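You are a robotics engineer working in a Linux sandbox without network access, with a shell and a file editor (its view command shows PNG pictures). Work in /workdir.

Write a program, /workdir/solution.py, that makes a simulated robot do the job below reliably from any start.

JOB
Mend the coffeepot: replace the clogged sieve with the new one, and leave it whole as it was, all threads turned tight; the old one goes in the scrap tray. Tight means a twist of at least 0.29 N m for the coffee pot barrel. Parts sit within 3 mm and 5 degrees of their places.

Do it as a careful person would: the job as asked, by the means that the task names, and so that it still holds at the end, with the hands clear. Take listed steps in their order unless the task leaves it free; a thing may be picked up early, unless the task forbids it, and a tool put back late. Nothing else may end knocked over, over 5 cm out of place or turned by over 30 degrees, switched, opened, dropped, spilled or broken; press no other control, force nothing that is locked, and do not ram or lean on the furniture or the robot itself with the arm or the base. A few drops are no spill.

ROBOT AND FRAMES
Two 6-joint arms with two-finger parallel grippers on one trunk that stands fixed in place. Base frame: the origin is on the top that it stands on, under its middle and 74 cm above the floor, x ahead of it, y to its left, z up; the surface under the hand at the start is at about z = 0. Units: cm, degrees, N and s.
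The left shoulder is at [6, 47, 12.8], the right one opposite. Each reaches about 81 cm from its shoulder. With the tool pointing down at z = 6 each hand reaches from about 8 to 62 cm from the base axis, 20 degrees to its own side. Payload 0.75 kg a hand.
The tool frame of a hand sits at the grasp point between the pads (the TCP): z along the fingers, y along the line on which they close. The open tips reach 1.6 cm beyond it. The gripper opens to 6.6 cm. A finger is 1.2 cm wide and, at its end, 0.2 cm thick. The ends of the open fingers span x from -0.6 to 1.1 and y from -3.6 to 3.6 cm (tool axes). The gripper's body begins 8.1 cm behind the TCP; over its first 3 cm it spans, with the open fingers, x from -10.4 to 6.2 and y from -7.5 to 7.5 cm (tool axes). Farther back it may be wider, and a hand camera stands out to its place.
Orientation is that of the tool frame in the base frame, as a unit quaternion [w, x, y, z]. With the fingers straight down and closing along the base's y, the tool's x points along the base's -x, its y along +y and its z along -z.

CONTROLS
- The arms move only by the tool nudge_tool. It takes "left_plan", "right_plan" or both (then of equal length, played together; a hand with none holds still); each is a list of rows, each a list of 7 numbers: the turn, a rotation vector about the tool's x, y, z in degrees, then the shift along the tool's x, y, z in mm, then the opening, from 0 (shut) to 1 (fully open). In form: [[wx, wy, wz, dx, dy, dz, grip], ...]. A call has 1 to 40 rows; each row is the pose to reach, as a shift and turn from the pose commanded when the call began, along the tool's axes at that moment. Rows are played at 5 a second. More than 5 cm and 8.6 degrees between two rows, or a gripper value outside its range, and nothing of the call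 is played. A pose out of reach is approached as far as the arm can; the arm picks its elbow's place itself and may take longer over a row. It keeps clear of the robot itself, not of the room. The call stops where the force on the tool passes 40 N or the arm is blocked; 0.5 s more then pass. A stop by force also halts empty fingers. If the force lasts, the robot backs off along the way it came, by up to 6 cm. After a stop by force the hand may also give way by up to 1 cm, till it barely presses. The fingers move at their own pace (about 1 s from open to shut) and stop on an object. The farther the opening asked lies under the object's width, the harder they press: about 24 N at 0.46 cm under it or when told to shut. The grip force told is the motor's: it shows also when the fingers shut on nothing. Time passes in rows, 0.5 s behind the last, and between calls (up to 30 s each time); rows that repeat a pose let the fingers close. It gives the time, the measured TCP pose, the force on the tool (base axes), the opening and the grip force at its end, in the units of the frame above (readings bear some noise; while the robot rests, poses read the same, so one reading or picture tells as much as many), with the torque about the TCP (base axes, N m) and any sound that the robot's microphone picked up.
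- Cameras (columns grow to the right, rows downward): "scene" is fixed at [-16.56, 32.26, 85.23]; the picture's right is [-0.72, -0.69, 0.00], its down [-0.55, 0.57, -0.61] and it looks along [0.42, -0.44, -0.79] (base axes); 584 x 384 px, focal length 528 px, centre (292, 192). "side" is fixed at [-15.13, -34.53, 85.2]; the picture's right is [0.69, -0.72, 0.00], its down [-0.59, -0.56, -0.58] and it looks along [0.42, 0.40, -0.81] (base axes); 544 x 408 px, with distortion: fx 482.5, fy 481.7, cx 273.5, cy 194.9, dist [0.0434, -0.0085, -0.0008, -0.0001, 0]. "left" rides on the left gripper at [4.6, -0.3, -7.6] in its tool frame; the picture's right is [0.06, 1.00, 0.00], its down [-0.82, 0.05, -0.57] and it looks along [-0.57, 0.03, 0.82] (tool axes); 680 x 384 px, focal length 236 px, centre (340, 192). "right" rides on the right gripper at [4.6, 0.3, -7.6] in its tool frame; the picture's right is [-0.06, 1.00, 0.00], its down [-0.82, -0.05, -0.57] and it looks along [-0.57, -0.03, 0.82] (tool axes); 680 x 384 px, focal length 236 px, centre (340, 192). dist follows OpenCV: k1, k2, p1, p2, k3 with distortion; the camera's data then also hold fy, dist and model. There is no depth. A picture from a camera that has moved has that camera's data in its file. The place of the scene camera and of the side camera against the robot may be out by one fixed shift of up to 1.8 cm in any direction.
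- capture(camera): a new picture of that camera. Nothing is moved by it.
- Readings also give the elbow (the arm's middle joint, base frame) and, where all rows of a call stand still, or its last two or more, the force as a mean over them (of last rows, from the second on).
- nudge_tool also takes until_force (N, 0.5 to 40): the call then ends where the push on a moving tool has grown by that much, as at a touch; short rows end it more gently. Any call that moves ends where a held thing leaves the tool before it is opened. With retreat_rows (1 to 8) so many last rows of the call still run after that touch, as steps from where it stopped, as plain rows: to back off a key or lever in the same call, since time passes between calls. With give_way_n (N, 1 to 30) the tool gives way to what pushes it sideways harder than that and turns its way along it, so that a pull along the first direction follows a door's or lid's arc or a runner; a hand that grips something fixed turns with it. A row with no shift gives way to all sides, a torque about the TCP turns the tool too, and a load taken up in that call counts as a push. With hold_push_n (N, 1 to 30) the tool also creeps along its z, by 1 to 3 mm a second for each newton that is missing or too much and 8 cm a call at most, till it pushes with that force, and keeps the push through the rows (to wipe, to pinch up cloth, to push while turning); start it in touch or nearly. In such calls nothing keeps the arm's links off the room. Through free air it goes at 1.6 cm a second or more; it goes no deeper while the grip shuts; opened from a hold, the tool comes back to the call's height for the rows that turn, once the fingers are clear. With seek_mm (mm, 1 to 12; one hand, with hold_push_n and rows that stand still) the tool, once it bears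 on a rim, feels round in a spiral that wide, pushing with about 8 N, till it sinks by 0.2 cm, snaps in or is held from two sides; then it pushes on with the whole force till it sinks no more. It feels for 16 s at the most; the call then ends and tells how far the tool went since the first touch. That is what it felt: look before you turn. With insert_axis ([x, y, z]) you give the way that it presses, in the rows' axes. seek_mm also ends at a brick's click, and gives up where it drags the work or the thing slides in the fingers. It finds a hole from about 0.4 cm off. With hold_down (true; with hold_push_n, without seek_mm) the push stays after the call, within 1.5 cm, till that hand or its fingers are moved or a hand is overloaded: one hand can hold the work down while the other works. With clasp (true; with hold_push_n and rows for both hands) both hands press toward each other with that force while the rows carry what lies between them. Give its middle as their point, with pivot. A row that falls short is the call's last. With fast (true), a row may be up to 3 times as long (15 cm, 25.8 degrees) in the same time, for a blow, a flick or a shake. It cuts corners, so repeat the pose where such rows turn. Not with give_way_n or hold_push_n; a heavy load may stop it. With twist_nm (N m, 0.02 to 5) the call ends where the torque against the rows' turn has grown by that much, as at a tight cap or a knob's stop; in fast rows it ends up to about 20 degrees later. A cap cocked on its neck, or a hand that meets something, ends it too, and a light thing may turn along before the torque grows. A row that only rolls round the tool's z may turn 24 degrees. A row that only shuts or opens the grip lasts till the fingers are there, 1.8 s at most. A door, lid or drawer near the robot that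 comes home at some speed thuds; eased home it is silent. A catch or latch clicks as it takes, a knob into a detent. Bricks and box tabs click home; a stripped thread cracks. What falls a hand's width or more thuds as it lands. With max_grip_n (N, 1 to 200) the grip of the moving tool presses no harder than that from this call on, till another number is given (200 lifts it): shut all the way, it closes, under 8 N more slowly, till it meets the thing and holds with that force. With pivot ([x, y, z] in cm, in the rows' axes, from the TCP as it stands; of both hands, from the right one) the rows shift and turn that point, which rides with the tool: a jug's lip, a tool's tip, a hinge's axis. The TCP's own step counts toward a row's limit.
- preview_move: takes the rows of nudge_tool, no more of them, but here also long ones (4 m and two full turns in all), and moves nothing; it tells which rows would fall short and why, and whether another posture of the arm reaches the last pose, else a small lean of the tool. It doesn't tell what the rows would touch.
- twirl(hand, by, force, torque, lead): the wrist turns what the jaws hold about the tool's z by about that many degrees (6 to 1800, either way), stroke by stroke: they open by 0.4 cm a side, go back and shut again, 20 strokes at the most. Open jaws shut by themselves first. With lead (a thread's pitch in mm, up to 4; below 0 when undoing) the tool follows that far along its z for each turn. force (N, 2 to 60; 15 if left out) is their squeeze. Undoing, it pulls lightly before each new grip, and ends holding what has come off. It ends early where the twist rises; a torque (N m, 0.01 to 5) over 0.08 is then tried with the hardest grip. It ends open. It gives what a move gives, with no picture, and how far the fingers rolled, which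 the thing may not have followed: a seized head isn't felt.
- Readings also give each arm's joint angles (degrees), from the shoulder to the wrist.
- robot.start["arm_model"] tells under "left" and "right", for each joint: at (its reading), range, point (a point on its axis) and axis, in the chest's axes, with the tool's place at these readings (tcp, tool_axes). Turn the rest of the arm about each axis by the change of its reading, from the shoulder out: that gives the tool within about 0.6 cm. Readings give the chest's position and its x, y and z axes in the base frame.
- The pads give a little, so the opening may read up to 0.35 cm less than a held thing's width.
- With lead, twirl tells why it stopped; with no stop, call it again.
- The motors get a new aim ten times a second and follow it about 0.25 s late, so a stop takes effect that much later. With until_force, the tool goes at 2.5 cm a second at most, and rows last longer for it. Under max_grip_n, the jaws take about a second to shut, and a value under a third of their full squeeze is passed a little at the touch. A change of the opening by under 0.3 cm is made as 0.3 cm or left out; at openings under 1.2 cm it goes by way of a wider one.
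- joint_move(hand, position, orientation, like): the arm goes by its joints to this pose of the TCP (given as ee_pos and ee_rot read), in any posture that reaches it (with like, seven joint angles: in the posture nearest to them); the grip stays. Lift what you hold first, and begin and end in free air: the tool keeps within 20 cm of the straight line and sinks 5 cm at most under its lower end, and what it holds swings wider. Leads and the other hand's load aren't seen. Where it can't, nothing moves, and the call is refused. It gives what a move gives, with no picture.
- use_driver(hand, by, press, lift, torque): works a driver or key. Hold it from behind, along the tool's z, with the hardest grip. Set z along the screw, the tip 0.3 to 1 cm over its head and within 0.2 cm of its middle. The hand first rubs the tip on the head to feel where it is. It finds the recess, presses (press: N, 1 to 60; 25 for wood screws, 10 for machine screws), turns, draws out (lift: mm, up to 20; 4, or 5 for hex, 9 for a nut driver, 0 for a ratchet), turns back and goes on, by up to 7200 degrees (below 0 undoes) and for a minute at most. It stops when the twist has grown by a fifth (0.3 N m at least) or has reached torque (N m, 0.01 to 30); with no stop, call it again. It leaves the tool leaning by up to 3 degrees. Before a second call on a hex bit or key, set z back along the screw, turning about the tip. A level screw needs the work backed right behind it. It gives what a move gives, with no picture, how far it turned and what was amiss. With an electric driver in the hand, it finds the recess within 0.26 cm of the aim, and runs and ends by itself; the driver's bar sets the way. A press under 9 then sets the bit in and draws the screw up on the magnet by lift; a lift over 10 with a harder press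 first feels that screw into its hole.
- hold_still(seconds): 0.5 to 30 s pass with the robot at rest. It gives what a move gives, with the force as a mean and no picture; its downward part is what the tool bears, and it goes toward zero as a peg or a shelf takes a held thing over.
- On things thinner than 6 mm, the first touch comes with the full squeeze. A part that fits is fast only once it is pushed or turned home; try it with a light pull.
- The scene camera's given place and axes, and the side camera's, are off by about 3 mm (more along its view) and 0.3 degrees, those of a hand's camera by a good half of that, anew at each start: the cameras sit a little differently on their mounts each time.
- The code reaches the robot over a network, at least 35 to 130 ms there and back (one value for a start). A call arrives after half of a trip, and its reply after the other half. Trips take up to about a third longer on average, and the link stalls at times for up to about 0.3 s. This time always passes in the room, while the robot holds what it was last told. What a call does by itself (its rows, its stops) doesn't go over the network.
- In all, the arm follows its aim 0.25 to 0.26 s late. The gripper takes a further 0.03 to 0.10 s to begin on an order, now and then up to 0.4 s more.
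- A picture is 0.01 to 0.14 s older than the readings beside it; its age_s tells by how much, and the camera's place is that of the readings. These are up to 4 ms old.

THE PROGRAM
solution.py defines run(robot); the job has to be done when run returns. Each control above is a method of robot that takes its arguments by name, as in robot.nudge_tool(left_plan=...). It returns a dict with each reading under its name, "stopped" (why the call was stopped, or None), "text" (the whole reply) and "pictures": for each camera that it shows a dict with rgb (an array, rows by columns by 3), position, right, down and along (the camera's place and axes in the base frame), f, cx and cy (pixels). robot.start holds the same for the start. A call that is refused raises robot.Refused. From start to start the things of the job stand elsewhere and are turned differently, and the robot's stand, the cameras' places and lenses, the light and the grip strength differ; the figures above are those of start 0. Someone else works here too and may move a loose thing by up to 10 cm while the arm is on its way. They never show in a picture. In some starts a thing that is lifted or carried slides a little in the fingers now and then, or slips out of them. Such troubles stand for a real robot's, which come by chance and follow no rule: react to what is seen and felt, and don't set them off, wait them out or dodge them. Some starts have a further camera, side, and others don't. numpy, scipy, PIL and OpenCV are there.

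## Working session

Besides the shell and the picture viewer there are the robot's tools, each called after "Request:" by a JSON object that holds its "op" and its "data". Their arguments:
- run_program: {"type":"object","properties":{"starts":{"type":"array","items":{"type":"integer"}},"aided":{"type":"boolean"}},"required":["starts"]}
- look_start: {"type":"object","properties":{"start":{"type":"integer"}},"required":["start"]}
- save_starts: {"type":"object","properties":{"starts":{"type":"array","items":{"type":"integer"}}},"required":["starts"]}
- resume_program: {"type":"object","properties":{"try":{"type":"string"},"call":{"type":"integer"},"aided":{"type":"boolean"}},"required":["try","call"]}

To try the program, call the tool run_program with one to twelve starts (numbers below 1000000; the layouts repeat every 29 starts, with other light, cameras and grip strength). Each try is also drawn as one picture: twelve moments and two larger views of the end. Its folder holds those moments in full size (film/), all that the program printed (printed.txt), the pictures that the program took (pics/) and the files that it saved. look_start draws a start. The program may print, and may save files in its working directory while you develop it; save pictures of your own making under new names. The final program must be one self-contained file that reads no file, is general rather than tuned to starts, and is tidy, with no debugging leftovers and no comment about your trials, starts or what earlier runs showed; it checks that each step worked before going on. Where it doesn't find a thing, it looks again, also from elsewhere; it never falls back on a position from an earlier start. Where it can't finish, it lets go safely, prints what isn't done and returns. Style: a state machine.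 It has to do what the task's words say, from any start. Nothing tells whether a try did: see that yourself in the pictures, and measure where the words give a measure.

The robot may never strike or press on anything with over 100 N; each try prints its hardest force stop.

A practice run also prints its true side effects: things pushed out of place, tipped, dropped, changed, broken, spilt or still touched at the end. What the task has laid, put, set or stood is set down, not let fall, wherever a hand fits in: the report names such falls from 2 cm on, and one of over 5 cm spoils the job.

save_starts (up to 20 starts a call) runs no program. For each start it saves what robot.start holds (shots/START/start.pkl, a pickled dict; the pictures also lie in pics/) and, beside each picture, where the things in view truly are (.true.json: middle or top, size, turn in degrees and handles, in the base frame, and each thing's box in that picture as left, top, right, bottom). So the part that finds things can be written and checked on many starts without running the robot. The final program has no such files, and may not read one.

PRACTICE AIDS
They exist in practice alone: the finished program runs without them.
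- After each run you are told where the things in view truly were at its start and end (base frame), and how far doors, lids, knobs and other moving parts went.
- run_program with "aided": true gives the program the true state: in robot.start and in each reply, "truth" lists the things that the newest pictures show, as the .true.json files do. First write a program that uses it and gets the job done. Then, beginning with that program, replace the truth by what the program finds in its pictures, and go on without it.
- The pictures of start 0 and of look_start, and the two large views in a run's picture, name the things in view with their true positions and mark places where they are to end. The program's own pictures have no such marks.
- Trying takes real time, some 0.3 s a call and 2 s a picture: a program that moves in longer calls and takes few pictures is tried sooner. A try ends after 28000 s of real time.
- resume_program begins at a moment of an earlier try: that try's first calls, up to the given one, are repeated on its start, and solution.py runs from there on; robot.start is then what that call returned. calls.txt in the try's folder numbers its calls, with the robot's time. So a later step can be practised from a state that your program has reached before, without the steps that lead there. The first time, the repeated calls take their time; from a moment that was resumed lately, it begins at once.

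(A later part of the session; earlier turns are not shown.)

Request:
{"op": "run_program", "data": {"starts": [9,10], "aided": true}}

```text
start 9: the program ran to its end; ended at 42 s after 30 calls; force stops 0; side effects: none; picture: runs/035_start9/film.png
truly, at the start (base frame, cm): coffee pot jug middle [28.4, 5.1, 4.8], turned -114.0 degrees; new sieve middle [19.4, 27.9, 2.4], turned 39.0 degrees; coffee pot lid middle [28.5, 5.4, 16.5], turned -114.0 degrees; coffee pot barrel middle [28.5, 5.4, 11.7], turned -114.0 degrees; pasado scrap top [19.5, -16.1, 0.4], turned -57.0 degrees; coffee pot leaflet middle [49.2, 11.2, 13.3], turned -85.0 degrees; coffee pot board middle [25.3, 31.3, 0.4], turned -68.0 degrees; scrap tray middle [19.5, -16.1, 0.9], turned -57.0 degrees; blue school t-shirt middle [45.0, 47.4, 3.2], its own corners (two of the hem, then the upper outer ends) [[37.1, 46.9, 0.1], [44.3, 47.8, 0.1], [50.0, 37.6, 0.1], [39.5, 55.1, 0.1]], the middle of its top edge [53.4, 45.2, 0.5], 20% lying open
truly, at the end (base frame, cm): coffee pot jug middle [28.4, 5.1, 4.8], turned -114.0 degrees; new sieve middle [19.4, 27.9, 2.4], turned 39.0 degrees; coffee pot lid middle [28.5, 5.4, 16.5], turned -114.0 degrees; coffee pot barrel middle [28.5, 5.4, 11.7], turned -114.0 degrees; pasado scrap top [19.5, -16.1, 0.4], turned -57.0 degrees; scrap tray middle [19.5, -16.1, 0.9], turned -57.0 degrees; coffee pot board middle [25.3, 31.3, 0.4], turned -68.0 degrees; coffee pot leaflet middle [49.2, 11.2, 13.3], turned -85.0 degrees; blue school t-shirt middle [45.0, 47.4, 3.2], its own corners (two of the hem, then the upper outer ends) [[37.1, 46.9, 0.1], [44.3, 47.8, 0.1], [50.0, 37.6, 0.1], [39.5, 55.1, 0.1]], the middle of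 its top edge [53.4, 45.2, 0.5], 20% lying open

start 10: the program ran to its end; ended at 37 s after 27 calls; force stops 0; side effects: none; picture: runs/035_start10/film.png
truly, at the start (base frame, cm): coffee pot jug middle [32.9, 1.3, 4.8], turned -131.0 degrees; new sieve middle [20.3, 26.7, 2.4], turned -4.0 degrees; coffee pot lid middle [33.1, 1.5, 16.5], turned -131.0 degrees; coffee pot barrel middle [33.1, 1.5, 11.7], turned -131.0 degrees; pasado scrap top [25.1, -22.1, 0.4], turned -116.0 degrees; scrap tray middle [25.1, -22.1, 0.9], turned -116.0 degrees; coffee pot board middle [25.6, 26.4, 0.4], turned -111.0 degrees; coffee pot leaflet middle [55.8, 4.2, 13.3], turned -85.0 degrees
truly, at the end (base frame, cm): coffee pot jug middle [32.9, 1.3, 4.8], turned -131.0 degrees; new sieve middle [20.3, 26.7, 2.4], turned -4.0 degrees; coffee pot lid middle [33.1, 1.5, 16.5], turned -131.0 degrees; coffee pot barrel middle [33.1, 1.5, 11.7], turned -131.0 degrees; pasado scrap top [25.1, -22.1, 0.4], turned -116.0 degrees; scrap tray middle [25.1, -22.1, 0.9], turned -116.0 degrees; coffee pot board middle [25.6, 26.4, 0.4], turned -111.0 degrees; coffee pot leaflet middle [55.8, 4.2, 13.3], turned -85.0 degrees; blue school t-shirt middle [50.0, 42.4, 3.2], its own corners (two of the hem, then the upper outer ends) [[42.1, 41.9, 0.1], [49.3, 42.8, 0.1], [54.9, 32.6, 0.1], [44.5, 50.1, 0.1]], the middle of its top edge [58.4, 40.2, 0.5], 20% lying open
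```

```bash
cd /workdir && ./sm 035; ls runs 2>/dev/null | tail -5; ls; cat sm o mk
```

```text
035_start10 last=SURVEY  Tz=  ["SURVEY@25: unsupported operand type(s) for +: 'NoneType' and 'int'", 'CRASH TypeError("unsupported operand type(s) for +: \'NoneType\' and \'int\'")']
035_start9 last=SURVEY  Tz=  ["SURVEY@28: unsupported operand type(s) for +: 'NoneType' and 'int'", 'CRASH TypeError("unsupported operand type(s) for +: \'NoneType\' and \'int\'")']
032_start9
033_start7
034_start7
035_start10
035_start9
__pycache__
all.txt
dev
mk
o
pics
py
runs
shots
sm
solution.py
src
src_v1
src_v2
start0
tools
#!/bin/bash
# sm RUN: one summary per start
for d in /workdir/runs/$1*/; do echo "$(basename $d) last=$(grep '^#### STATE' $d/out.txt | tail -1 | cut -d' ' -f3) $(grep -c '^Not done' $d/out.txt | sed 's/1/NOTDONE/;s/0//') Tz=$(grep 'l turn_up_to' $d/out.txt | tail -1 | sed 's/.*Tz \([-0-9.]*\) w [0-9.]* \([0-9.]*\).*/\1 grip \2/') $(grep '== turn_up_to' $d/out.txt | sed 's/.*engaged//' | tr -d '\n') $(grep '^TROUBLES' $d/out.txt | cut -c10-${W:-500})"; done
#!/bin/bash
# o run [sed script] [things to drop]
S="${2:-}"; for t in $3; do S="$S; s/ $t\[[^]]*\] y[-0-9]* t[0-9]*//"; done
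grep -v '^\(left_\|right_\|chest\|time_s\)' $(ls /workdir/runs/$1/out.txt 2>/dev/null || ls /workdir/runs/$1*/out.txt) | sed "$S" | cut -c1-${W:-250}
#!/bin/bash
# mk [dev files]: builds solution.py from src/ plus the given dev files
cd /workdir; cat src/*.py > solution.py; for f in "$@"; do cat dev/$f.py >> solution.py; done; python3 -m py_compile solution.py
```

```bash
cd /workdir && cat src/40_job.py
```

```text
# ---------------------------------------------------------------- the job

# Both hands reach the pot from above at this spot, and the right one its handle.
WORK_SPOT = np.array([22.5, 2.0, 0.0])
WORK_HANDLE = -108.0
WORK_DEPTH = 46.0
CRUISE = 23.0
CLEARANCE = 3.5
PAD = 0.35
THREAD = 720.0
PITCH = 0.3
STROKE = 160.0
TIGHT = 0.5
TRIES = 4
HAND = np.array([[x, y, -8.1] for x in np.linspace(-10.4, 6.2, 7) for y in np.linspace(-7.5, 7.5, 7)]
                + [[x, side * y, z] for side in (-1, 1) for x, y, z in ((0, 3.6, 1.6), (0, 5, -1.5), (0, 7, -4.5))]
                + [[6, 0, -6.5]])


class State(Enum):
    SURVEY = "find the pot and the scrap tray"
    FETCH_POT = "bring the pot within reach of both hands"
    FIND_SIEVE = "find the new sieve"
    LID_OFF = "take the lid off"
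    TAMPER_OUT = "take the tamper out"
    BARREL_OFF = "unscrew the barrel"
    SCRAP_SIEVE = "put the clogged sieve in the scrap tray"
    SIEVE_IN = "put the new sieve in"
    BARREL_ON = "set the barrel on"
    TIGHTEN = "turn the barrel tight"
    TAMPER_IN = "put the tamper in"
    LID_ON = "put the lid on"
    RETURN_POT = "stand the pot back in its place"
    DONE = "done"


ORDER = list(State)


class Place(Enum):
    POT = auto()
    HAND = auto()
    LOOSE = auto()
    LOST = auto()


class Part:
    """A part that is handled. Its height and grip count from its foot. In the pot, the foot rests at
    `seat`, enters its bore at `rim`, and is above all that lies under it at `clear`."""

    def __init__(self, name, shape, arm, height, grip, width, opening, seat, rim, clear):
        self.name, self.shape, self.arm = name, shape, arm
        self.height, self.grip, self.width, self.opening = height, grip, width, opening
        self.seat, self.rim, self.clear = seat, rim, clear
        self.place = Place.POT
        self.last_seen = self.in_hand = self.spot = None

    def held(self):
        return Sighting(self.arm.p + self.arm.R @ self.in_hand.foot, self.arm.R @ self.in_hand.axis)

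    def upright_at(self, foot):
        """The tool's pose that holds the part upright with its foot at a place."""
        R = tool_axes(self.arm.outward(foot))
        R = swing(R @ self.in_hand.axis, UP) @ R
        return foot - R @ self.in_hand.foot, R

    def has_slipped_out(self):
        if self.place is Place.HAND and self.arm.width < self.width - 0.5:
            self.place, self.last_seen = Place.LOST, self.held()
        return self.place is Place.LOST

    def check_held(self):
        if self.has_slipped_out():
            raise Trouble(f"the {self.name} slipped out of the fingers")


class Job:
    def __init__(self, robot):
        left, right = self.left, self.right = Arm(robot, "left"), Arm(robot, "right")
        left.arms = right.arms = [left, right]
        self.lid = Part("lid", LID, left, 4.6, 4.75, 1.9, 4.4, 14.2, 14.8, 16.5)
        self.tamper = Part("tamper", TAMPER, left, 7.9, 7.0, 1.9, 3.3, 8.6, 14.8, 14.8)
        self.barrel = Part("barrel", LONE_BARREL, left, 6.2, 5.1, 5.9, OPEN, 9.2, 9.5, 11.4)
        self.old = Part("clogged sieve", CLOGGED_SIEVE, right, 3.1, 2.5, 1.0, 3.0, 8.3, 9.5, 9.5)
        self.new = Part("new sieve", SIEVE, left, 3.1, 2.5, 1.0, 3.0, 8.3, 9.5, 9.5)
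        self.new.place = Place.LOST
        self.parts = [self.lid, self.tamper, self.barrel, self.old, self.new]
        self.pot = self.handle = self.home = self.tray = None
        self.engaged = THREAD
        self.at_handle = False
        self.landmark = 0

    # -------- moving about

    def travel(self, arm, p, R, height=CRUISE):
        """Up, over and down, once the other hand is out of the way."""
        other = self.right if arm is self.left else self.left
        if other is self.left or not self.at_handle:
            self.rest(other)
        self.pass_over(arm, p, R, height)

    def pass_over(self, arm, p, R, height):
        if arm is self.right and self.at_handle:
            self.release_handle()
        if abs(arm.q[5]) > 100:
            arm.go(flat(arm.p) + UP * max(arm.p[2], min(height, arm.p[2] + 5)))
            arm.roll(0.0)
        if gap(p, arm.p) > 3:
            if arm.p[2] < height - 1:
                arm.go(flat(arm.p) + UP * height)
            if p[2] < height - 1:
                arm.go(flat(p) + UP * height, R)
        arm.go(p, R)

    def resting_pose(self, arm):
        spot = np.array([20.0, 27.0 if arm is self.left else -27.0, 26.0])
        return spot, tool_axes(arm.outward(spot))

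    def rest(self, arm):
        p, R = self.resting_pose(arm)
        if np.linalg.norm(arm.p - p) > 3:
            self.pass_over(arm, p, R, CRUISE)

    def regard(self, arm, point, distance, swerve=0.0, pitch=0.0):
        """Looks at a point from `distance` before the fingers, leaning the hand as reach demands."""
        if arm is self.right and self.at_handle:
            self.release_handle()
        for lift in range(int(pitch), 65, 5):
            R = tool_axes(arm.outward(point) + swerve, lift)
            if arm.reaches(point - R[:, 2] * distance, R):
                break
        p = point - R[:, 2] * distance
        self.travel(arm, p, R, max(p[2], CRUISE) if gap(p, arm.p) > 12 or arm.p[2] < 20 else p[2])
        return arm.look()

    def obstacles(self, but=None):
        """Upright cylinders that the hands keep clear of (middle, radius, top): the robot's
        stand, the pot with spout and handle, and the loose parts."""
        found = [(np.zeros(3), 6.0, 5.0), (np.zeros(3), 3.0, 99.0),
                 (self.pot, 8.7, 10.0), (self.pot, 3.3, 18.8 if self.barrel.place is Place.POT else 11.5)]
        return found + [(part.last_seen.foot, 3.1, part.last_seen.foot[2] + part.height)
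                        for part in self.parts if part.place is Place.LOOSE and part is not but]

    def clearance(self, p, R, but=None):
        points = p + HAND @ R.T
        return min(WORK_DEPTH - points[:, 0].max(), *(
            np.maximum(np.linalg.norm((points - middle)[:, :2], axis=1) - radius, points[:, 2] - top).min()
            for middle, radius, top in self.obstacles(but)))

    # -------- finding the pot

    def seat_of(self, part):
        return part.seat - (PITCH * np.clip(self.engaged, 0, THREAD) / 360 if part is self.barrel else 0)

    def pot_shape(self):
        if self.barrel.place is not Place.POT:
            return JUG
        shape = JUG.topped(BARREL, self.seat_of(self.barrel))
        return shape.topped(LID, self.lid.seat) if self.lid.place is Place.POT else shape

    def search_pot(self, arm):
        shape = self.pot_shape()
        spots = [np.array([x, y, 0.0]) for y in (1, -7, 9) for x in (25, 17, 34)]
        for spot in spots if self.pot is None else [self.pot] + spots:
            view = self.regard(arm, spot + UP * 12, 19, pitch=15)
            seen = locate(view, shape, spot, reach=14, sigma_z=1.0, sigma_tilt=4)
            if seen:
                top = flat(seen.at(shape.pivot)) + UP * shape.pivot
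                view = self.regard(arm, flat(top) + UP * 16, 9, pitch=15)
                seen = locate(view, shape, top - seen.axis * shape.pivot, seen.axis, 2.5, sigma_z=1.0, sigma_tilt=4)
            if seen:
                self.landmark += 1
                return self.learn_from_pot(arm, seen), view
        raise Trouble("the pot is not to be seen")

    def learn_from_pot(self, arm, seen):
        seen = arm.learn(seen, self.pot_shape(), self.landmark)
        self.pot = flat(seen.at(self.pot_shape().pivot))
        return seen

    def sight_pot(self, view, reach):
        """The pot in a picture from nearby, or None if it is not where it was."""
        seen = locate(view, self.pot_shape(), self.pot, reach=reach, sigma_z=0.4, sigma_tilt=2.5)
        if seen:
            self.pot = flat(seen.at(self.pot_shape().pivot))
        return seen

    def approach_pot(self, arm, height, distance, swerve=0.0, pitch=0.0, aside=0.0):
        """Brings the hand's camera before the pot and sights it, searching if it has been moved."""
        for _ in range(2):
            view = self.regard(arm, self.pot + UP * height + aside, distance, swerve, pitch)
            seen = self.sight_pot(view, 3.0)
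            if seen:
                return seen, view
            self.search_pot(arm)
        raise Trouble("the pot does not show from nearby")

    def get_bearings(self, arm):
        """Views the pot from several sides to learn the arm's errors; returns the handle's scores."""
        for _ in range(3):
            if arm.calibrate_camera():
                break
            arm.go(arm.p + [-4, 0, 0])
        seen, view = self.search_pot(arm)
        scores = handle_scores(view, seen.foot)
        for swerve, pitch, distance in ((40, 10, 9), (0, 40, 10), (-35, 10, 9), (0, 0, 6.5)):
            seen, view = self.approach_pot(arm, 16, distance, swerve, pitch)
            scores += handle_scores(view, seen.foot)
            self.learn_from_pot(arm, seen)
        return scores

    def find_handle(self, scores=0.0):
        """Adds views with the whole pot in them till one way of the handle stands out."""
        for arm, swerve in ((self.left, 0), (self.right, 0), (self.right, 40), (self.left, -40)):
            aside = heading(arm.outward(self.pot) + swerve) * -6
            seen, view = self.approach_pot(arm, 6, 21, swerve, 15, aside)
            scores = scores + handle_scores(view, seen.foot)
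            best = HANDLE_YAWS[scores.argmax()]
            if scores.max() > max(0.6, 2 * scores[np.abs(wrap(HANDLE_YAWS - best)) > 20].max()):
                self.handle = best
                return
        raise Trouble("the pot's handle is not to be seen")

    # -------- finding the other things

    def search_table(self, part, near):
        """Looks over the table for a part that stands on it, nearest places first."""
        side = 1 if part.arm is self.left else -1
        spots = [np.array([x, side * y, 0.0]) for x in (18, 32) for y in (-4, 10, 22, 34)]
        for spot in [flat(near)] + sorted(spots, key=lambda spot: gap(spot, near)):
            view = self.regard(part.arm, spot, CRUISE + 1)
            for middle, radius, top in self.obstacles(part)[3:]:
                view.hide_part(Turned([(radius, z, ANY_EDGE) for z in (0, top)]), flat(middle), UP)
            seen = locate(view, part.shape, spot + UP * 0.5, reach=14, sigma_z=0.6, sigma_tilt=8)
            if seen:
                view = self.regard(part.arm, seen.at(part.grip), 11)
                seen = locate(view, part.shape, seen.foot, seen.axis, reach=2, sigma_z=0.6, sigma_tilt=8)
            if seen:
                part.place, part.last_seen = Place.LOOSE, seen
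                return
        raise Trouble(f"the {part.name} is not to be seen")

    def is_seated(self, part):
        """Looks whether a part sits straight in the pot, and notes it as lost if not."""
        seat, part.place = self.seat_of(part), Place.POT
        view = self.regard(part.arm, self.pot + UP * (seat + part.grip), 6.5)
        pot = self.sight_pot(view, 2.0)
        shape = BARREL if part is self.barrel else part.shape.within(self.pot_shape(), seat)
        seen = pot and locate(view, part.shape if part is self.lid else shape, pot.at(seat), UP, 0.7, 0.4, 6)
        if seen and gap(seen.at(part.grip), pot.at(seat + part.grip)) < 0.6:
            if lean(seen.axis) < (4.5 if part in (self.lid, self.barrel) else 7.5):
                return True
        part.place, part.last_seen = Place.LOST, Sighting(self.pot + UP * seat, UP)
        return False

    def find(self, part):
        """Looks for a lost part: in the pot, askew on it, then on the table."""
        near = part.last_seen.foot
        if gap(near, self.pot) < 7:
            if self.is_seated(part):
                return
            view = self.regard(part.arm, self.pot + UP * (part.rim + part.grip), 9)
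            level = Sighting(self.pot + UP * part.rim, UP)
            guesses = [level] + [level.leaning(heading(way) * 18, 0) for way in range(0, 360, 60)]
            seen = locate_among(view, part.shape, guesses, reach=2.0, sigma_z=0.6, sigma_tilt=10)
            if seen:
                part.place, part.last_seen = Place.LOOSE, seen
                return
        self.search_table(part, near)

    def find_tray(self):
        spots = [np.array([x, y, 0.0]) for y in (-21, -13, -30) for x in (24, 15, 33)]
        for spot in spots if self.tray is None else [self.tray] + spots:
            for _ in range(3):
                view = self.regard(self.right, spot + heading(self.right.outward(spot)) * 3, CRUISE + 1)
                if self.old.place is Place.HAND:
                    view.hide_part(self.old.shape, self.old.held().foot, self.old.held().axis)
                middle = Ground(view, spot, 1.2).tray()
                if middle is None:
                    break
                if gap(middle, spot) < 3:
                    self.tray = middle
                    return self.tray + UP * TRAY_FLOOR
                spot = middle
        raise Trouble("the scrap tray is not to be seen")

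    def free_spot(self, part):
        """A level, empty place for a part, with room for the hand."""
        arm = self.left
        for middle in ([24, 27, 0], [15, 22, 0], [32, 24, 0], [24, 35, 0]):
            middle = np.array(middle, float)
            view = self.regard(arm, middle + heading(arm.outward(middle)) * 3, 30)
            spots = Ground(view, middle, 0.4).level_spots()
            costs = [gap(spot, self.pot) - 8 * spot[2] for spot in spots]
            for spot in spots[np.argsort(costs)]:
                if (24 < gap(spot, arm.chain.shoulder) < 46 and 12 < spot[0] < 35 and gap(spot, self.pot) > 17
                        and all(gap(spot, at) > radius + 6.3 for at, radius, _ in self.obstacles(part))):
                    return spot
        raise Trouble(f"there is no room to put the {part.name} down")

    # -------- handling parts

    def close_on(self, part, seen, R, refresh):
        """Comes down round a part, looking once more just above it, and shuts the fingers."""
        arm, back = part.arm, -R[:, 2]
        aside = R[:, 0] * (0.0 if part is self.barrel else PAD)
        above = 2.3 + part.height - part.grip
        if abs(arm.opening - part.opening) > 0.3:
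            arm.grip(part.opening)
        arm.settle(seen.at(part.grip) - aside + back * (above + 0.7), R, 0.25, 0.4)
        seen = refresh(arm.look(), seen)
        if seen is None:
            raise Trouble(f"the {part.name} is no longer where it was")
        p = seen.at(part.grip) - aside
        if part is self.barrel:
            arm.settle(p + back * above, R, 0.1)
        if arm.descend(p + back * 0.2, R, 0.6 if part is self.barrel else 1.0, back) > 0.6:
            raise Trouble(f"the fingers do not pass the {part.name}")
        arm.settle(p if arm.force[2] < TOUCH else arm.p + back * 0.2, R, 0.12)
        arm.ease()
        arm.grip(0.0)
        if abs(arm.width - part.width) > 0.45:
            raise Trouble(f"the fingers did not get the {part.name}")
< truncated lines 326-360 >
...en.foot, self.pot) < 7:
            self.lift_out(part)

    def measure_held(self, part, view):
        """Sees how a part sits in the fingers, where it may have slid or tipped, and masks it out."""
        part.check_held()
        arm = part.arm
        guesses = [part.held().leaning(arm.R[:, 1] * tip, part.grip, arm.R[:, 2] * slide)
                   for slide in (0, 1.2) for tip in (0, -12, 12)]
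        seen = locate_among(view, part.shape, guesses, reach=0.7, sigma_z=0.4, sigma_tilt=3)
        if seen:
            part.in_hand = Sighting((seen.foot - arm.p) @ arm.R, seen.axis @ arm.R)
        view.hide_part(part.shape, part.held().foot, part.held().axis)

    def lift_out(self, part):
        arm, part.place = part.arm, Place.HAND
        start, R, rise = arm.p, arm.R, part.clear + CLEARANCE - part.held().foot[2]
        for share in np.linspace(0, 1, 2 + int(rise / 2.5))[1:] if rise > 0.3 else ():
            arm.go(start + UP * rise * share, R, 0.6)
            part.check_held()

    def let_go(self, part, place):
        arm = part.arm
        arm.ease()
        part.check_held()
        part.place, part.last_seen = place, part.held()
        arm.grip(part.opening)
        arm.go(arm.p - arm.R[:, 2] * (3.5 + part.height - part.grip), step=0.8)

    def set_down(self, part):
        arm = part.arm
        p, R = part.upright_at(part.spot)
        self.travel(arm, p + UP * CLEARANCE, R, max(arm.p[2], 12.5 + part.grip))
        view = arm.look()
        self.measure_held(part, view)
        if part is self.old and not Ground(view, part.spot, 1.2).is_in_tray(part.spot):
            part.spot = None
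            raise Trouble("the scrap tray is no longer where it was")
        p, R = part.upright_at(part.spot)
        arm.go(p + UP * 1.2, R, 0.6)
        arm.descend(p - UP * 1.2, R)
        self.let_go(part, Place.LOOSE)
        part.last_seen = Sighting(flat(part.last_seen.foot) + UP * part.spot[2], UP)

    def stands_at_spot(self, part):
        """Looks whether a loose part stands where it is meant to."""
        if gap(part.last_seen.foot, part.spot) > 2.5:
            return False
        view = part.arm.look() if gap(part.arm.p, part.spot) < 2 else self.regard(part.arm, part.spot, 11)
        seen = locate(view, part.shape, part.last_seen.foot, reach=1.5, sigma_z=0.4, sigma_tilt=4)
        part.place, part.last_seen = (Place.LOOSE, seen) if seen else (Place.LOST, part.last_seen)
        return seen is not None

    def sight_past(self, part):
        """Finds the pot's mouth from both sides of it, past a held part."""
        arm, lines = part.arm, []
        for side in (6, -6):
            p, R = part.upright_at(self.pot + UP * (part.clear + 3))
            self.travel(arm, p + R[:, 1] * side, R, p[2])
            view = arm.look()
            self.measure_held(part, view)
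            seen = self.sight_pot(view, 2.0)
            if seen is None:
                self.search_pot(arm)
                raise Trouble("the pot is no longer where it was")
            lines.append((view.origin, seen.at(part.rim)))
        return crossing(lines)

    def insert(self, part):
        """Lowers a held part on the pot's axis down to its seat."""
        arm = part.arm
        p, R = part.upright_at(self.sight_past(part) - UP * part.rim)
        arm.go(p + UP * (part.clear + 2.2), R, 1.0)
        arm.settle(p + UP * (part.rim + 0.5), R, 0.06, 0.15)
        for height, stride in ((max(part.rim - 0.6, part.seat), 0.35), (part.seat + 1, 1.0), (part.seat - 0.4, 0.35)):
            arm.descend(p + UP * height, R, stride)
            part.check_held()
        if arm.p[2] - p[2] > part.seat + 0.45:
            self.lift_out(part)
            raise Trouble(f"the {part.name} does not go in")

    # -------- handling the pot

    def carry_pot(self, spot, handle):
        """Takes the whole pot by its barrel and puts it down at a spot, the handle toward `handle`."""
        arm, change = self.left, wrap(handle - self.handle)
        self.rest(self.right)
        self.approach_pot(arm, 14, 11, -change / 2, 40)
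        yaw = arm.outward(self.pot) - change / 2
        first, last = tool_axes(yaw, 45), tool_axes(yaw + change, 45)
        if arm.opening < OPEN:
            arm.grip(OPEN)
        arm.settle(self.pot + UP * 12.4 - first[:, 2] * 6, first, 0.2, 0.3)
        seen = self.sight_pot(arm.look(), 1.0)
        if seen is None:
            raise Trouble("the pot is no longer where it was")
        p = seen.at(12.2) - first[:, 0] * PAD
        arm.settle(p - first[:, 2] * 3.5, first, 0.15, 0.3)
        arm.go(p, first, 0.6)
        arm.grip(0.0)
        if abs(arm.width - self.barrel.width) > 0.45:
            raise Trouble("the fingers did not get the pot")
        in_hand, turned = (self.pot - arm.p) @ arm.R, self.handle - bearing(arm.R[:, 2])
        goal = spot + turn([0, 0, change]) @ (arm.p - self.pot)
        self.landmark += 1
        try:
            arm.go(arm.p + UP * 1.5, first, 0.5)
            arm.go(goal + UP * 1.3, last, 0.8)
            arm.descend(goal - UP * 0.3, last, 0.5)
        finally:
            self.pot, self.handle = flat(arm.p + arm.R @ in_hand), wrap(bearing(arm.R[:, 2]) + turned)
        arm.ease()
        arm.grip(OPEN)
        arm.go(arm.p - arm.R[:, 2] * 9, step=1.0)

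    def bring_pot(self, within=4.5):
        """Carries the pot to the work spot if it is elsewhere and its barrel can bear it."""
        askew = wrap(self.handle - WORK_HANDLE)
        astray = gap(self.pot, WORK_SPOT) > within or abs(askew) > 8 + 4 * within
        if astray and self.barrel.place is Place.POT and self.engaged > THREAD / 2:
            self.carry_pot(WORK_SPOT, WORK_HANDLE + np.clip(askew, -10, 10))

    def hold_handle(self):
        arm = self.right
        swerve = wrap(self.handle + 180 - arm.outward(self.pot))
        _, view = self.approach_pot(arm, 6, 19, np.clip(swerve, -45, 45), 30, heading(self.handle) * 6)
        scores = handle_scores(view, self.pot) * (np.abs(wrap(HANDLE_YAWS - self.handle)) < 30)
        if scores.max() < 0.2:
            self.find_handle()
            raise Trouble("the handle is not where it was")
        self.handle = HANDLE_YAWS[scores.argmax()]
        if abs(wrap(self.handle - WORK_HANDLE)) > 45:
            raise Trouble("the handle is out of the right hand's reach")
        R = tool_axes(self.handle + 180, 58)
        p = self.pot + heading(self.handle) * 7.1 + UP * 6.3
        self.at_handle = True
        arm.sweep(p - R[:, 2] * 7, R)
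        arm.grip(3.6)
        arm.settle(p - R[:, 2] * 4, R, 0.25, 0.3)
        seen = locate(arm.look(), Handle(self.handle), self.pot, reach=1.2, sigma_z=0.2, sigma_tilt=0.01)
        if seen:
            arm.settle(p + seen.foot - self.pot, R, 0.12)
            arm.grip(0.0)
        if not 0.8 < arm.width < 1.6:
            raise Trouble("the fingers did not get the handle")

    def release_handle(self):
        arm, self.at_handle = self.right, False
        arm.grip(3.6)
        if gap(arm.p, self.pot) < 12:
            arm.go(arm.p - arm.R[:, 2] * 7, step=1.0)
        arm.sweep(*self.resting_pose(arm))

    # -------- the thread

    def grasp_thread(self):
        """One hand on the handle, one on the barrel. Returns the TCP's place for no turns engaged."""
        self.hold_handle()
        self.grasp_in_pot(self.barrel)
        return self.barrel.held().at(self.barrel.grip) + UP * (self.barrel.seat - self.seat_of(self.barrel))

    def turn_barrel(self, by, pace, **options):
        """Screws the barrel in by so many degrees, or out. Tells of a stop."""
        arm, before = self.left, self.left.q[5]
        try:
            return arm.roll(before - by, -PITCH * by / 360, pace, **options)
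        finally:
            self.engaged += before - arm.q[5]

    def regrip_barrel(self, angle, top):
        arm, sunk = self.left, self.barrel.seat - self.seat_of(self.barrel)
        arm.ease()
        arm.grip(OPEN)
        arm.roll(angle)
        arm.settle(top - UP * sunk, swing(arm.R[:, 2], -UP) @ arm.R, 0.15, 0.25)
        arm.grip(0.0)
        if abs(arm.width - self.barrel.width) > 0.3:
            raise Trouble("the fingers did not get the barrel again")

    def unscrew(self, top):
        """Turns the held barrel out with a light pull, till it rises and the jug stays down."""
        arm = self.left
        for _ in range(7):
            self.turn_barrel(-min(STROKE - arm.q[5], self.engaged + 90), 8)
            if self.engaged < -40:
                before = arm.p
                arm.go(top + UP * 2.3, step=0.5)
                feet = grid(self.pot + UP, [0.6, 0.6, 2.0], [0.06, 0.06, 0.4])
                if feet[rate(arm.look(), JUG, feet, UP, 0.6, 64).argmax()][2] < 1.0:
                    self.engaged = 0.0
                    return self.lift_out(self.barrel)
                arm.go(before, step=0.4)
                self.engaged = 100.0
            self.regrip_barrel(-STROKE, top)
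        raise Trouble("the barrel does not come off")

    def turn_up_to(self, twist):
        """Turns on in small steps. Tells whether the twist came up that far."""
        arm, twists = self.left, []
        while len(twists) < 14 and arm.q[5] > -172:
            arm.steer([arm.aim - [0, 0, 0, 0, 0, 1.5]] * 4)
            twists.append(arm.twist)
            if arm.twist > twist or len(twists) > 6 and arm.twist < 0.2:
                break
        return max(twists, default=0.0) > 0.85 * twist

    # -------- the states

    def survey(self):
        scores = self.get_bearings(self.right)
        self.find_tray()
        self.find_handle(scores + self.get_bearings(self.left))
        self.home = (self.pot, self.handle)

    def take_off(self, part):
        if part.place is Place.LOST:
            self.find(part)
        if part.place is Place.POT:
            self.bring_pot()
        if part.spot is None:
            part.spot = self.find_tray() if part is self.old else self.free_spot(part)
        if part.place is Place.LOOSE:
            if self.stands_at_spot(part):
                return
            self.pick_up(part)
        if part.place is Place.POT and part is self.barrel:
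            self.unscrew(self.grasp_thread())
        elif part.place is Place.POT:
            self.grasp_in_pot(part)
            self.lift_out(part)
        self.set_down(part)
        if not self.stands_at_spot(part):
            raise Trouble(f"the {part.name} does not stand where it was put")

    def put_in(self, part):
        if part.place is Place.LOST:
            self.find(part)
        if part.place is Place.LOOSE:
            self.bring_pot()
            self.pick_up(part)
        if part.place is Place.HAND:
            self.insert(part)
            self.let_go(part, Place.POT)
        if not self.is_seated(part):
            raise Trouble(f"the {part.name} does not sit straight")

    def tighten(self):
        """Screws the barrel tight. If it binds too early or never, takes it off to set it on anew."""
        if self.barrel.place is not Place.POT:
            return State.BARREL_ON
        arm, top = self.left, self.grasp_thread()
        while self.engaged < THREAD + 400:
            if arm.q[5] < 15 - STROKE:
                self.regrip_barrel(STROKE, top)
            room, brisk = arm.q[5] + STROKE, THREAD - 70 - self.engaged
            by, pace = (min(room, brisk), 8) if brisk > 10 else (min(room, 78), 2)
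            if self.turn_barrel(by, pace, twist_nm=0.15):
                early = self.engaged < THREAD - 200
                if self.turn_up_to(0.3 if early else TIGHT):
                    if early:
                        break
                    self.engaged = THREAD
                    self.let_go(self.barrel, Place.POT)
                    return self.release_handle()
        self.engaged = min(self.engaged, THREAD)
        self.unscrew(top)
        return State.BARREL_ON

    def return_pot(self):
        if gap(self.pot, self.home[0]) > 1.5 or abs(wrap(self.handle - self.home[1])) > 12:
            self.carry_pot(*self.home)
        if not self.is_seated(self.lid):
            return State.LID_ON
        if gap(self.pot, self.home[0]) > 3:
            raise Trouble("the pot does not stand where it was put")
        self.rest(self.left)

    def recover(self):
        """Notes what has left the fingers, and takes empty hands clear of the work."""
        self.left.call("hold_still", seconds=1.0)
        loaded = [part.arm for part in self.parts if not part.has_slipped_out() and part.place is Place.HAND]
        for arm in (self.left, self.right):
            if arm is self.right and self.at_handle:
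                self.release_handle()
            elif arm not in loaded:
                arm.ease()
                if arm.opening < 1:
                    arm.grip(min(OPEN, arm.width + 1.5))
                arm.go(arm.p - arm.R[:, 2] * np.clip(CRUISE + 3 - arm.p[2], 0.5, 7), step=1.0)

    def stand_down(self):
        """Puts down whatever is held and takes both hands away."""
        self.recover()
        for part in self.parts:
            if part.place is Place.HAND:
                if part.spot is None:
                    part.spot = self.free_spot(part)
                self.set_down(part)
        self.rest(self.left)
        self.rest(self.right)

    def step(self, state):
        """Carries out a state and returns the next one."""
        action, *arguments = {
            State.SURVEY: [self.survey],
            State.FETCH_POT: [self.bring_pot, 2.5],
            State.FIND_SIEVE: [self.search_table, self.new, np.array([27.0, 22.0, 0.0])],
            State.LID_OFF: [self.take_off, self.lid],
            State.TAMPER_OUT: [self.take_off, self.tamper],
            State.BARREL_OFF: [self.take_off, self.barrel],
            State.SCRAP_SIEVE: [self.take_off, self.old],
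            State.SIEVE_IN: [self.put_in, self.new],
            State.BARREL_ON: [self.put_in, self.barrel],
            State.TIGHTEN: [self.tighten],
            State.TAMPER_IN: [self.put_in, self.tamper],
            State.LID_ON: [self.put_in, self.lid],
            State.RETURN_POT: [self.return_pot],
        }[state]
        return action(*arguments) or ORDER[ORDER.index(state) + 1]


def run(robot):
    job, state, troubled = Job(robot), State.SURVEY, False
    tries = dict.fromkeys(State, 0)
    while state is not State.DONE and tries[state] < TRIES:
        tries[state] += 1
        try:
            if troubled:
                job.recover()
            state, troubled = job.step(state), False
        except (Trouble, robot.Refused) as trouble:
            print(f"While trying to {state.value}: {trouble}.")
            troubled = True
    if state is not State.DONE:
        try:
            job.stand_down()
        except (Trouble, robot.Refused) as trouble:
            print(f"While trying to let go: {trouble}.")
        print("Not done:", "; ".join(rest.value for rest in ORDER[ORDER.index(state):-1]))
```

```bash
cd /workdir && sed -n 320,365p src/40_job.py; W=200 ./o 035_start9 | tail -30
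```

```text
            raise Trouble(f"the fingers do not pass the {part.name}")
        arm.settle(p if arm.force[2] < TOUCH else arm.p + back * 0.2, R, 0.12)
        arm.ease()
        arm.grip(0.0)
        if abs(arm.width - part.width) > 0.45:
            raise Trouble(f"the fingers did not get the {part.name}")
        part.in_hand = Sighting((seen.foot - arm.p) @ arm.R * [1, 0, 1], seen.axis @ arm.R)

    def grasp_in_pot(self, part):
        def refresh(view, _):
            seen = self.sight_pot(view, 1.0)
            return seen and Sighting(seen.at(seat), UP)

        seat = self.seat_of(part)
        seen, _ = self.approach_pot(part.arm, seat + part.grip, 7.5)
        self.landmark += 1
        seen = self.learn_from_pot(part.arm, seen)
        self.close_on(part, Sighting(seen.at(seat), UP), tool_axes(part.arm.outward(self.pot)), refresh)

    def pick_up(self, part):
        """Takes a loose part from above, from the side with the most room."""
        def refresh(view, before, reach=1.0):
            return locate(view, part.shape, before.foot, before.axis, reach, 0.4, 8 if part.height < 4 else 2)

        arm = part.arm
        seen = refresh(self.regard(arm, part.last_seen.at(part.grip), 10.5), part.last_seen, 3.0)
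        if seen is None:
            part.place = Place.LOST
            self.find(part)
            if part.place is Place.POT:
                return
            seen = part.last_seen
        axis = seen.axis if lean(seen.axis) > 5 else UP
        choices = [swing(UP, axis) @ tool_axes(arm.outward(seen.foot) + swerve)
                   for swerve in (0, 30, -30, 60, -60, 90, -90)]
        R = max(choices, key=lambda R: min(2.0, self.clearance(seen.at(part.grip), R, part)))
        arm.go(seen.at(part.grip) + axis * 9.5, R)
        self.close_on(part, seen, R, refresh)
        part.place = Place.HAND
        arm.go(arm.p + UP * 2, step=0.6)
        if gap(seen.foot, self.pot) < 7:
            self.lift_out(part)

    def measure_held(self, part, view):
        """Sees how a part sits in the fingers, where it may have slid or tipped, and masks it out."""
        part.check_held()
!!!! SURVEY call 28 TypeError("unsupported operand type(s) for +: 'NoneType' and 'int'")
!!!! truth jug[28.4,5.1,4.8] y-114 t0 new[19.4,27.9,2.4] y39 t0 lid[28.5,5.4,16.5] y-114 t0 bar[28.5,5.4,11.7] y-114 t0
!!!! truth jug[28.4,5.1,4.8] y-114 t0 new[19.4,27.9,2.4] y39 t0 lid[28.5,5.4,16.5] y-114 t0 bar[28.5,5.4,11.7] y-114 t0
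Traceback (most recent call last):
  File "solution.py", line 1488, in run
    try: _run(spy)
         ~~~~^^^^^
  File "solution.py", line 1391, in run
    state, troubled = job.step(state), False
                      ~~~~~~~~^^^^^^^
  File "solution.py", line 1477, in step
    try: return _step(s,state)
                ~~~~~^^^^^^^^^
  File "solution.py", line 1380, in step
    return action(*arguments) or ORDER[ORDER.index(state) + 1]
           ~~~~~~^^^^^^^^^^^^
  File "solution.py", line 1467, in g
    r=f(s,*a,**k)
  File "solution.py", line 1272, in survey
    self.find_tray()
    ~~~~~~~~~~~~~~^^
  File "solution.py", line 1469, in g
    if name in('survey','hold_handle','find_tray'): say('   -> pot',s.pot,'handle',wrap(s.handle),'tray',s.tray)
                                                                                   ~~~~^^^^^^^^^^
  File "solution.py", line 50, in wrap
    return (degrees + 180) % 360 - 180
            ~~~~~~~~^~~~~
TypeError: unsupported operand type(s) for +: 'NoneType' and 'int'

TROUBLES ["SURVEY@28: unsupported operand type(s) for +: 'NoneType' and 'int'", 'CRASH TypeError("unsupported operand type(s) for +: \'NoneType\' and \'int\'")']
```

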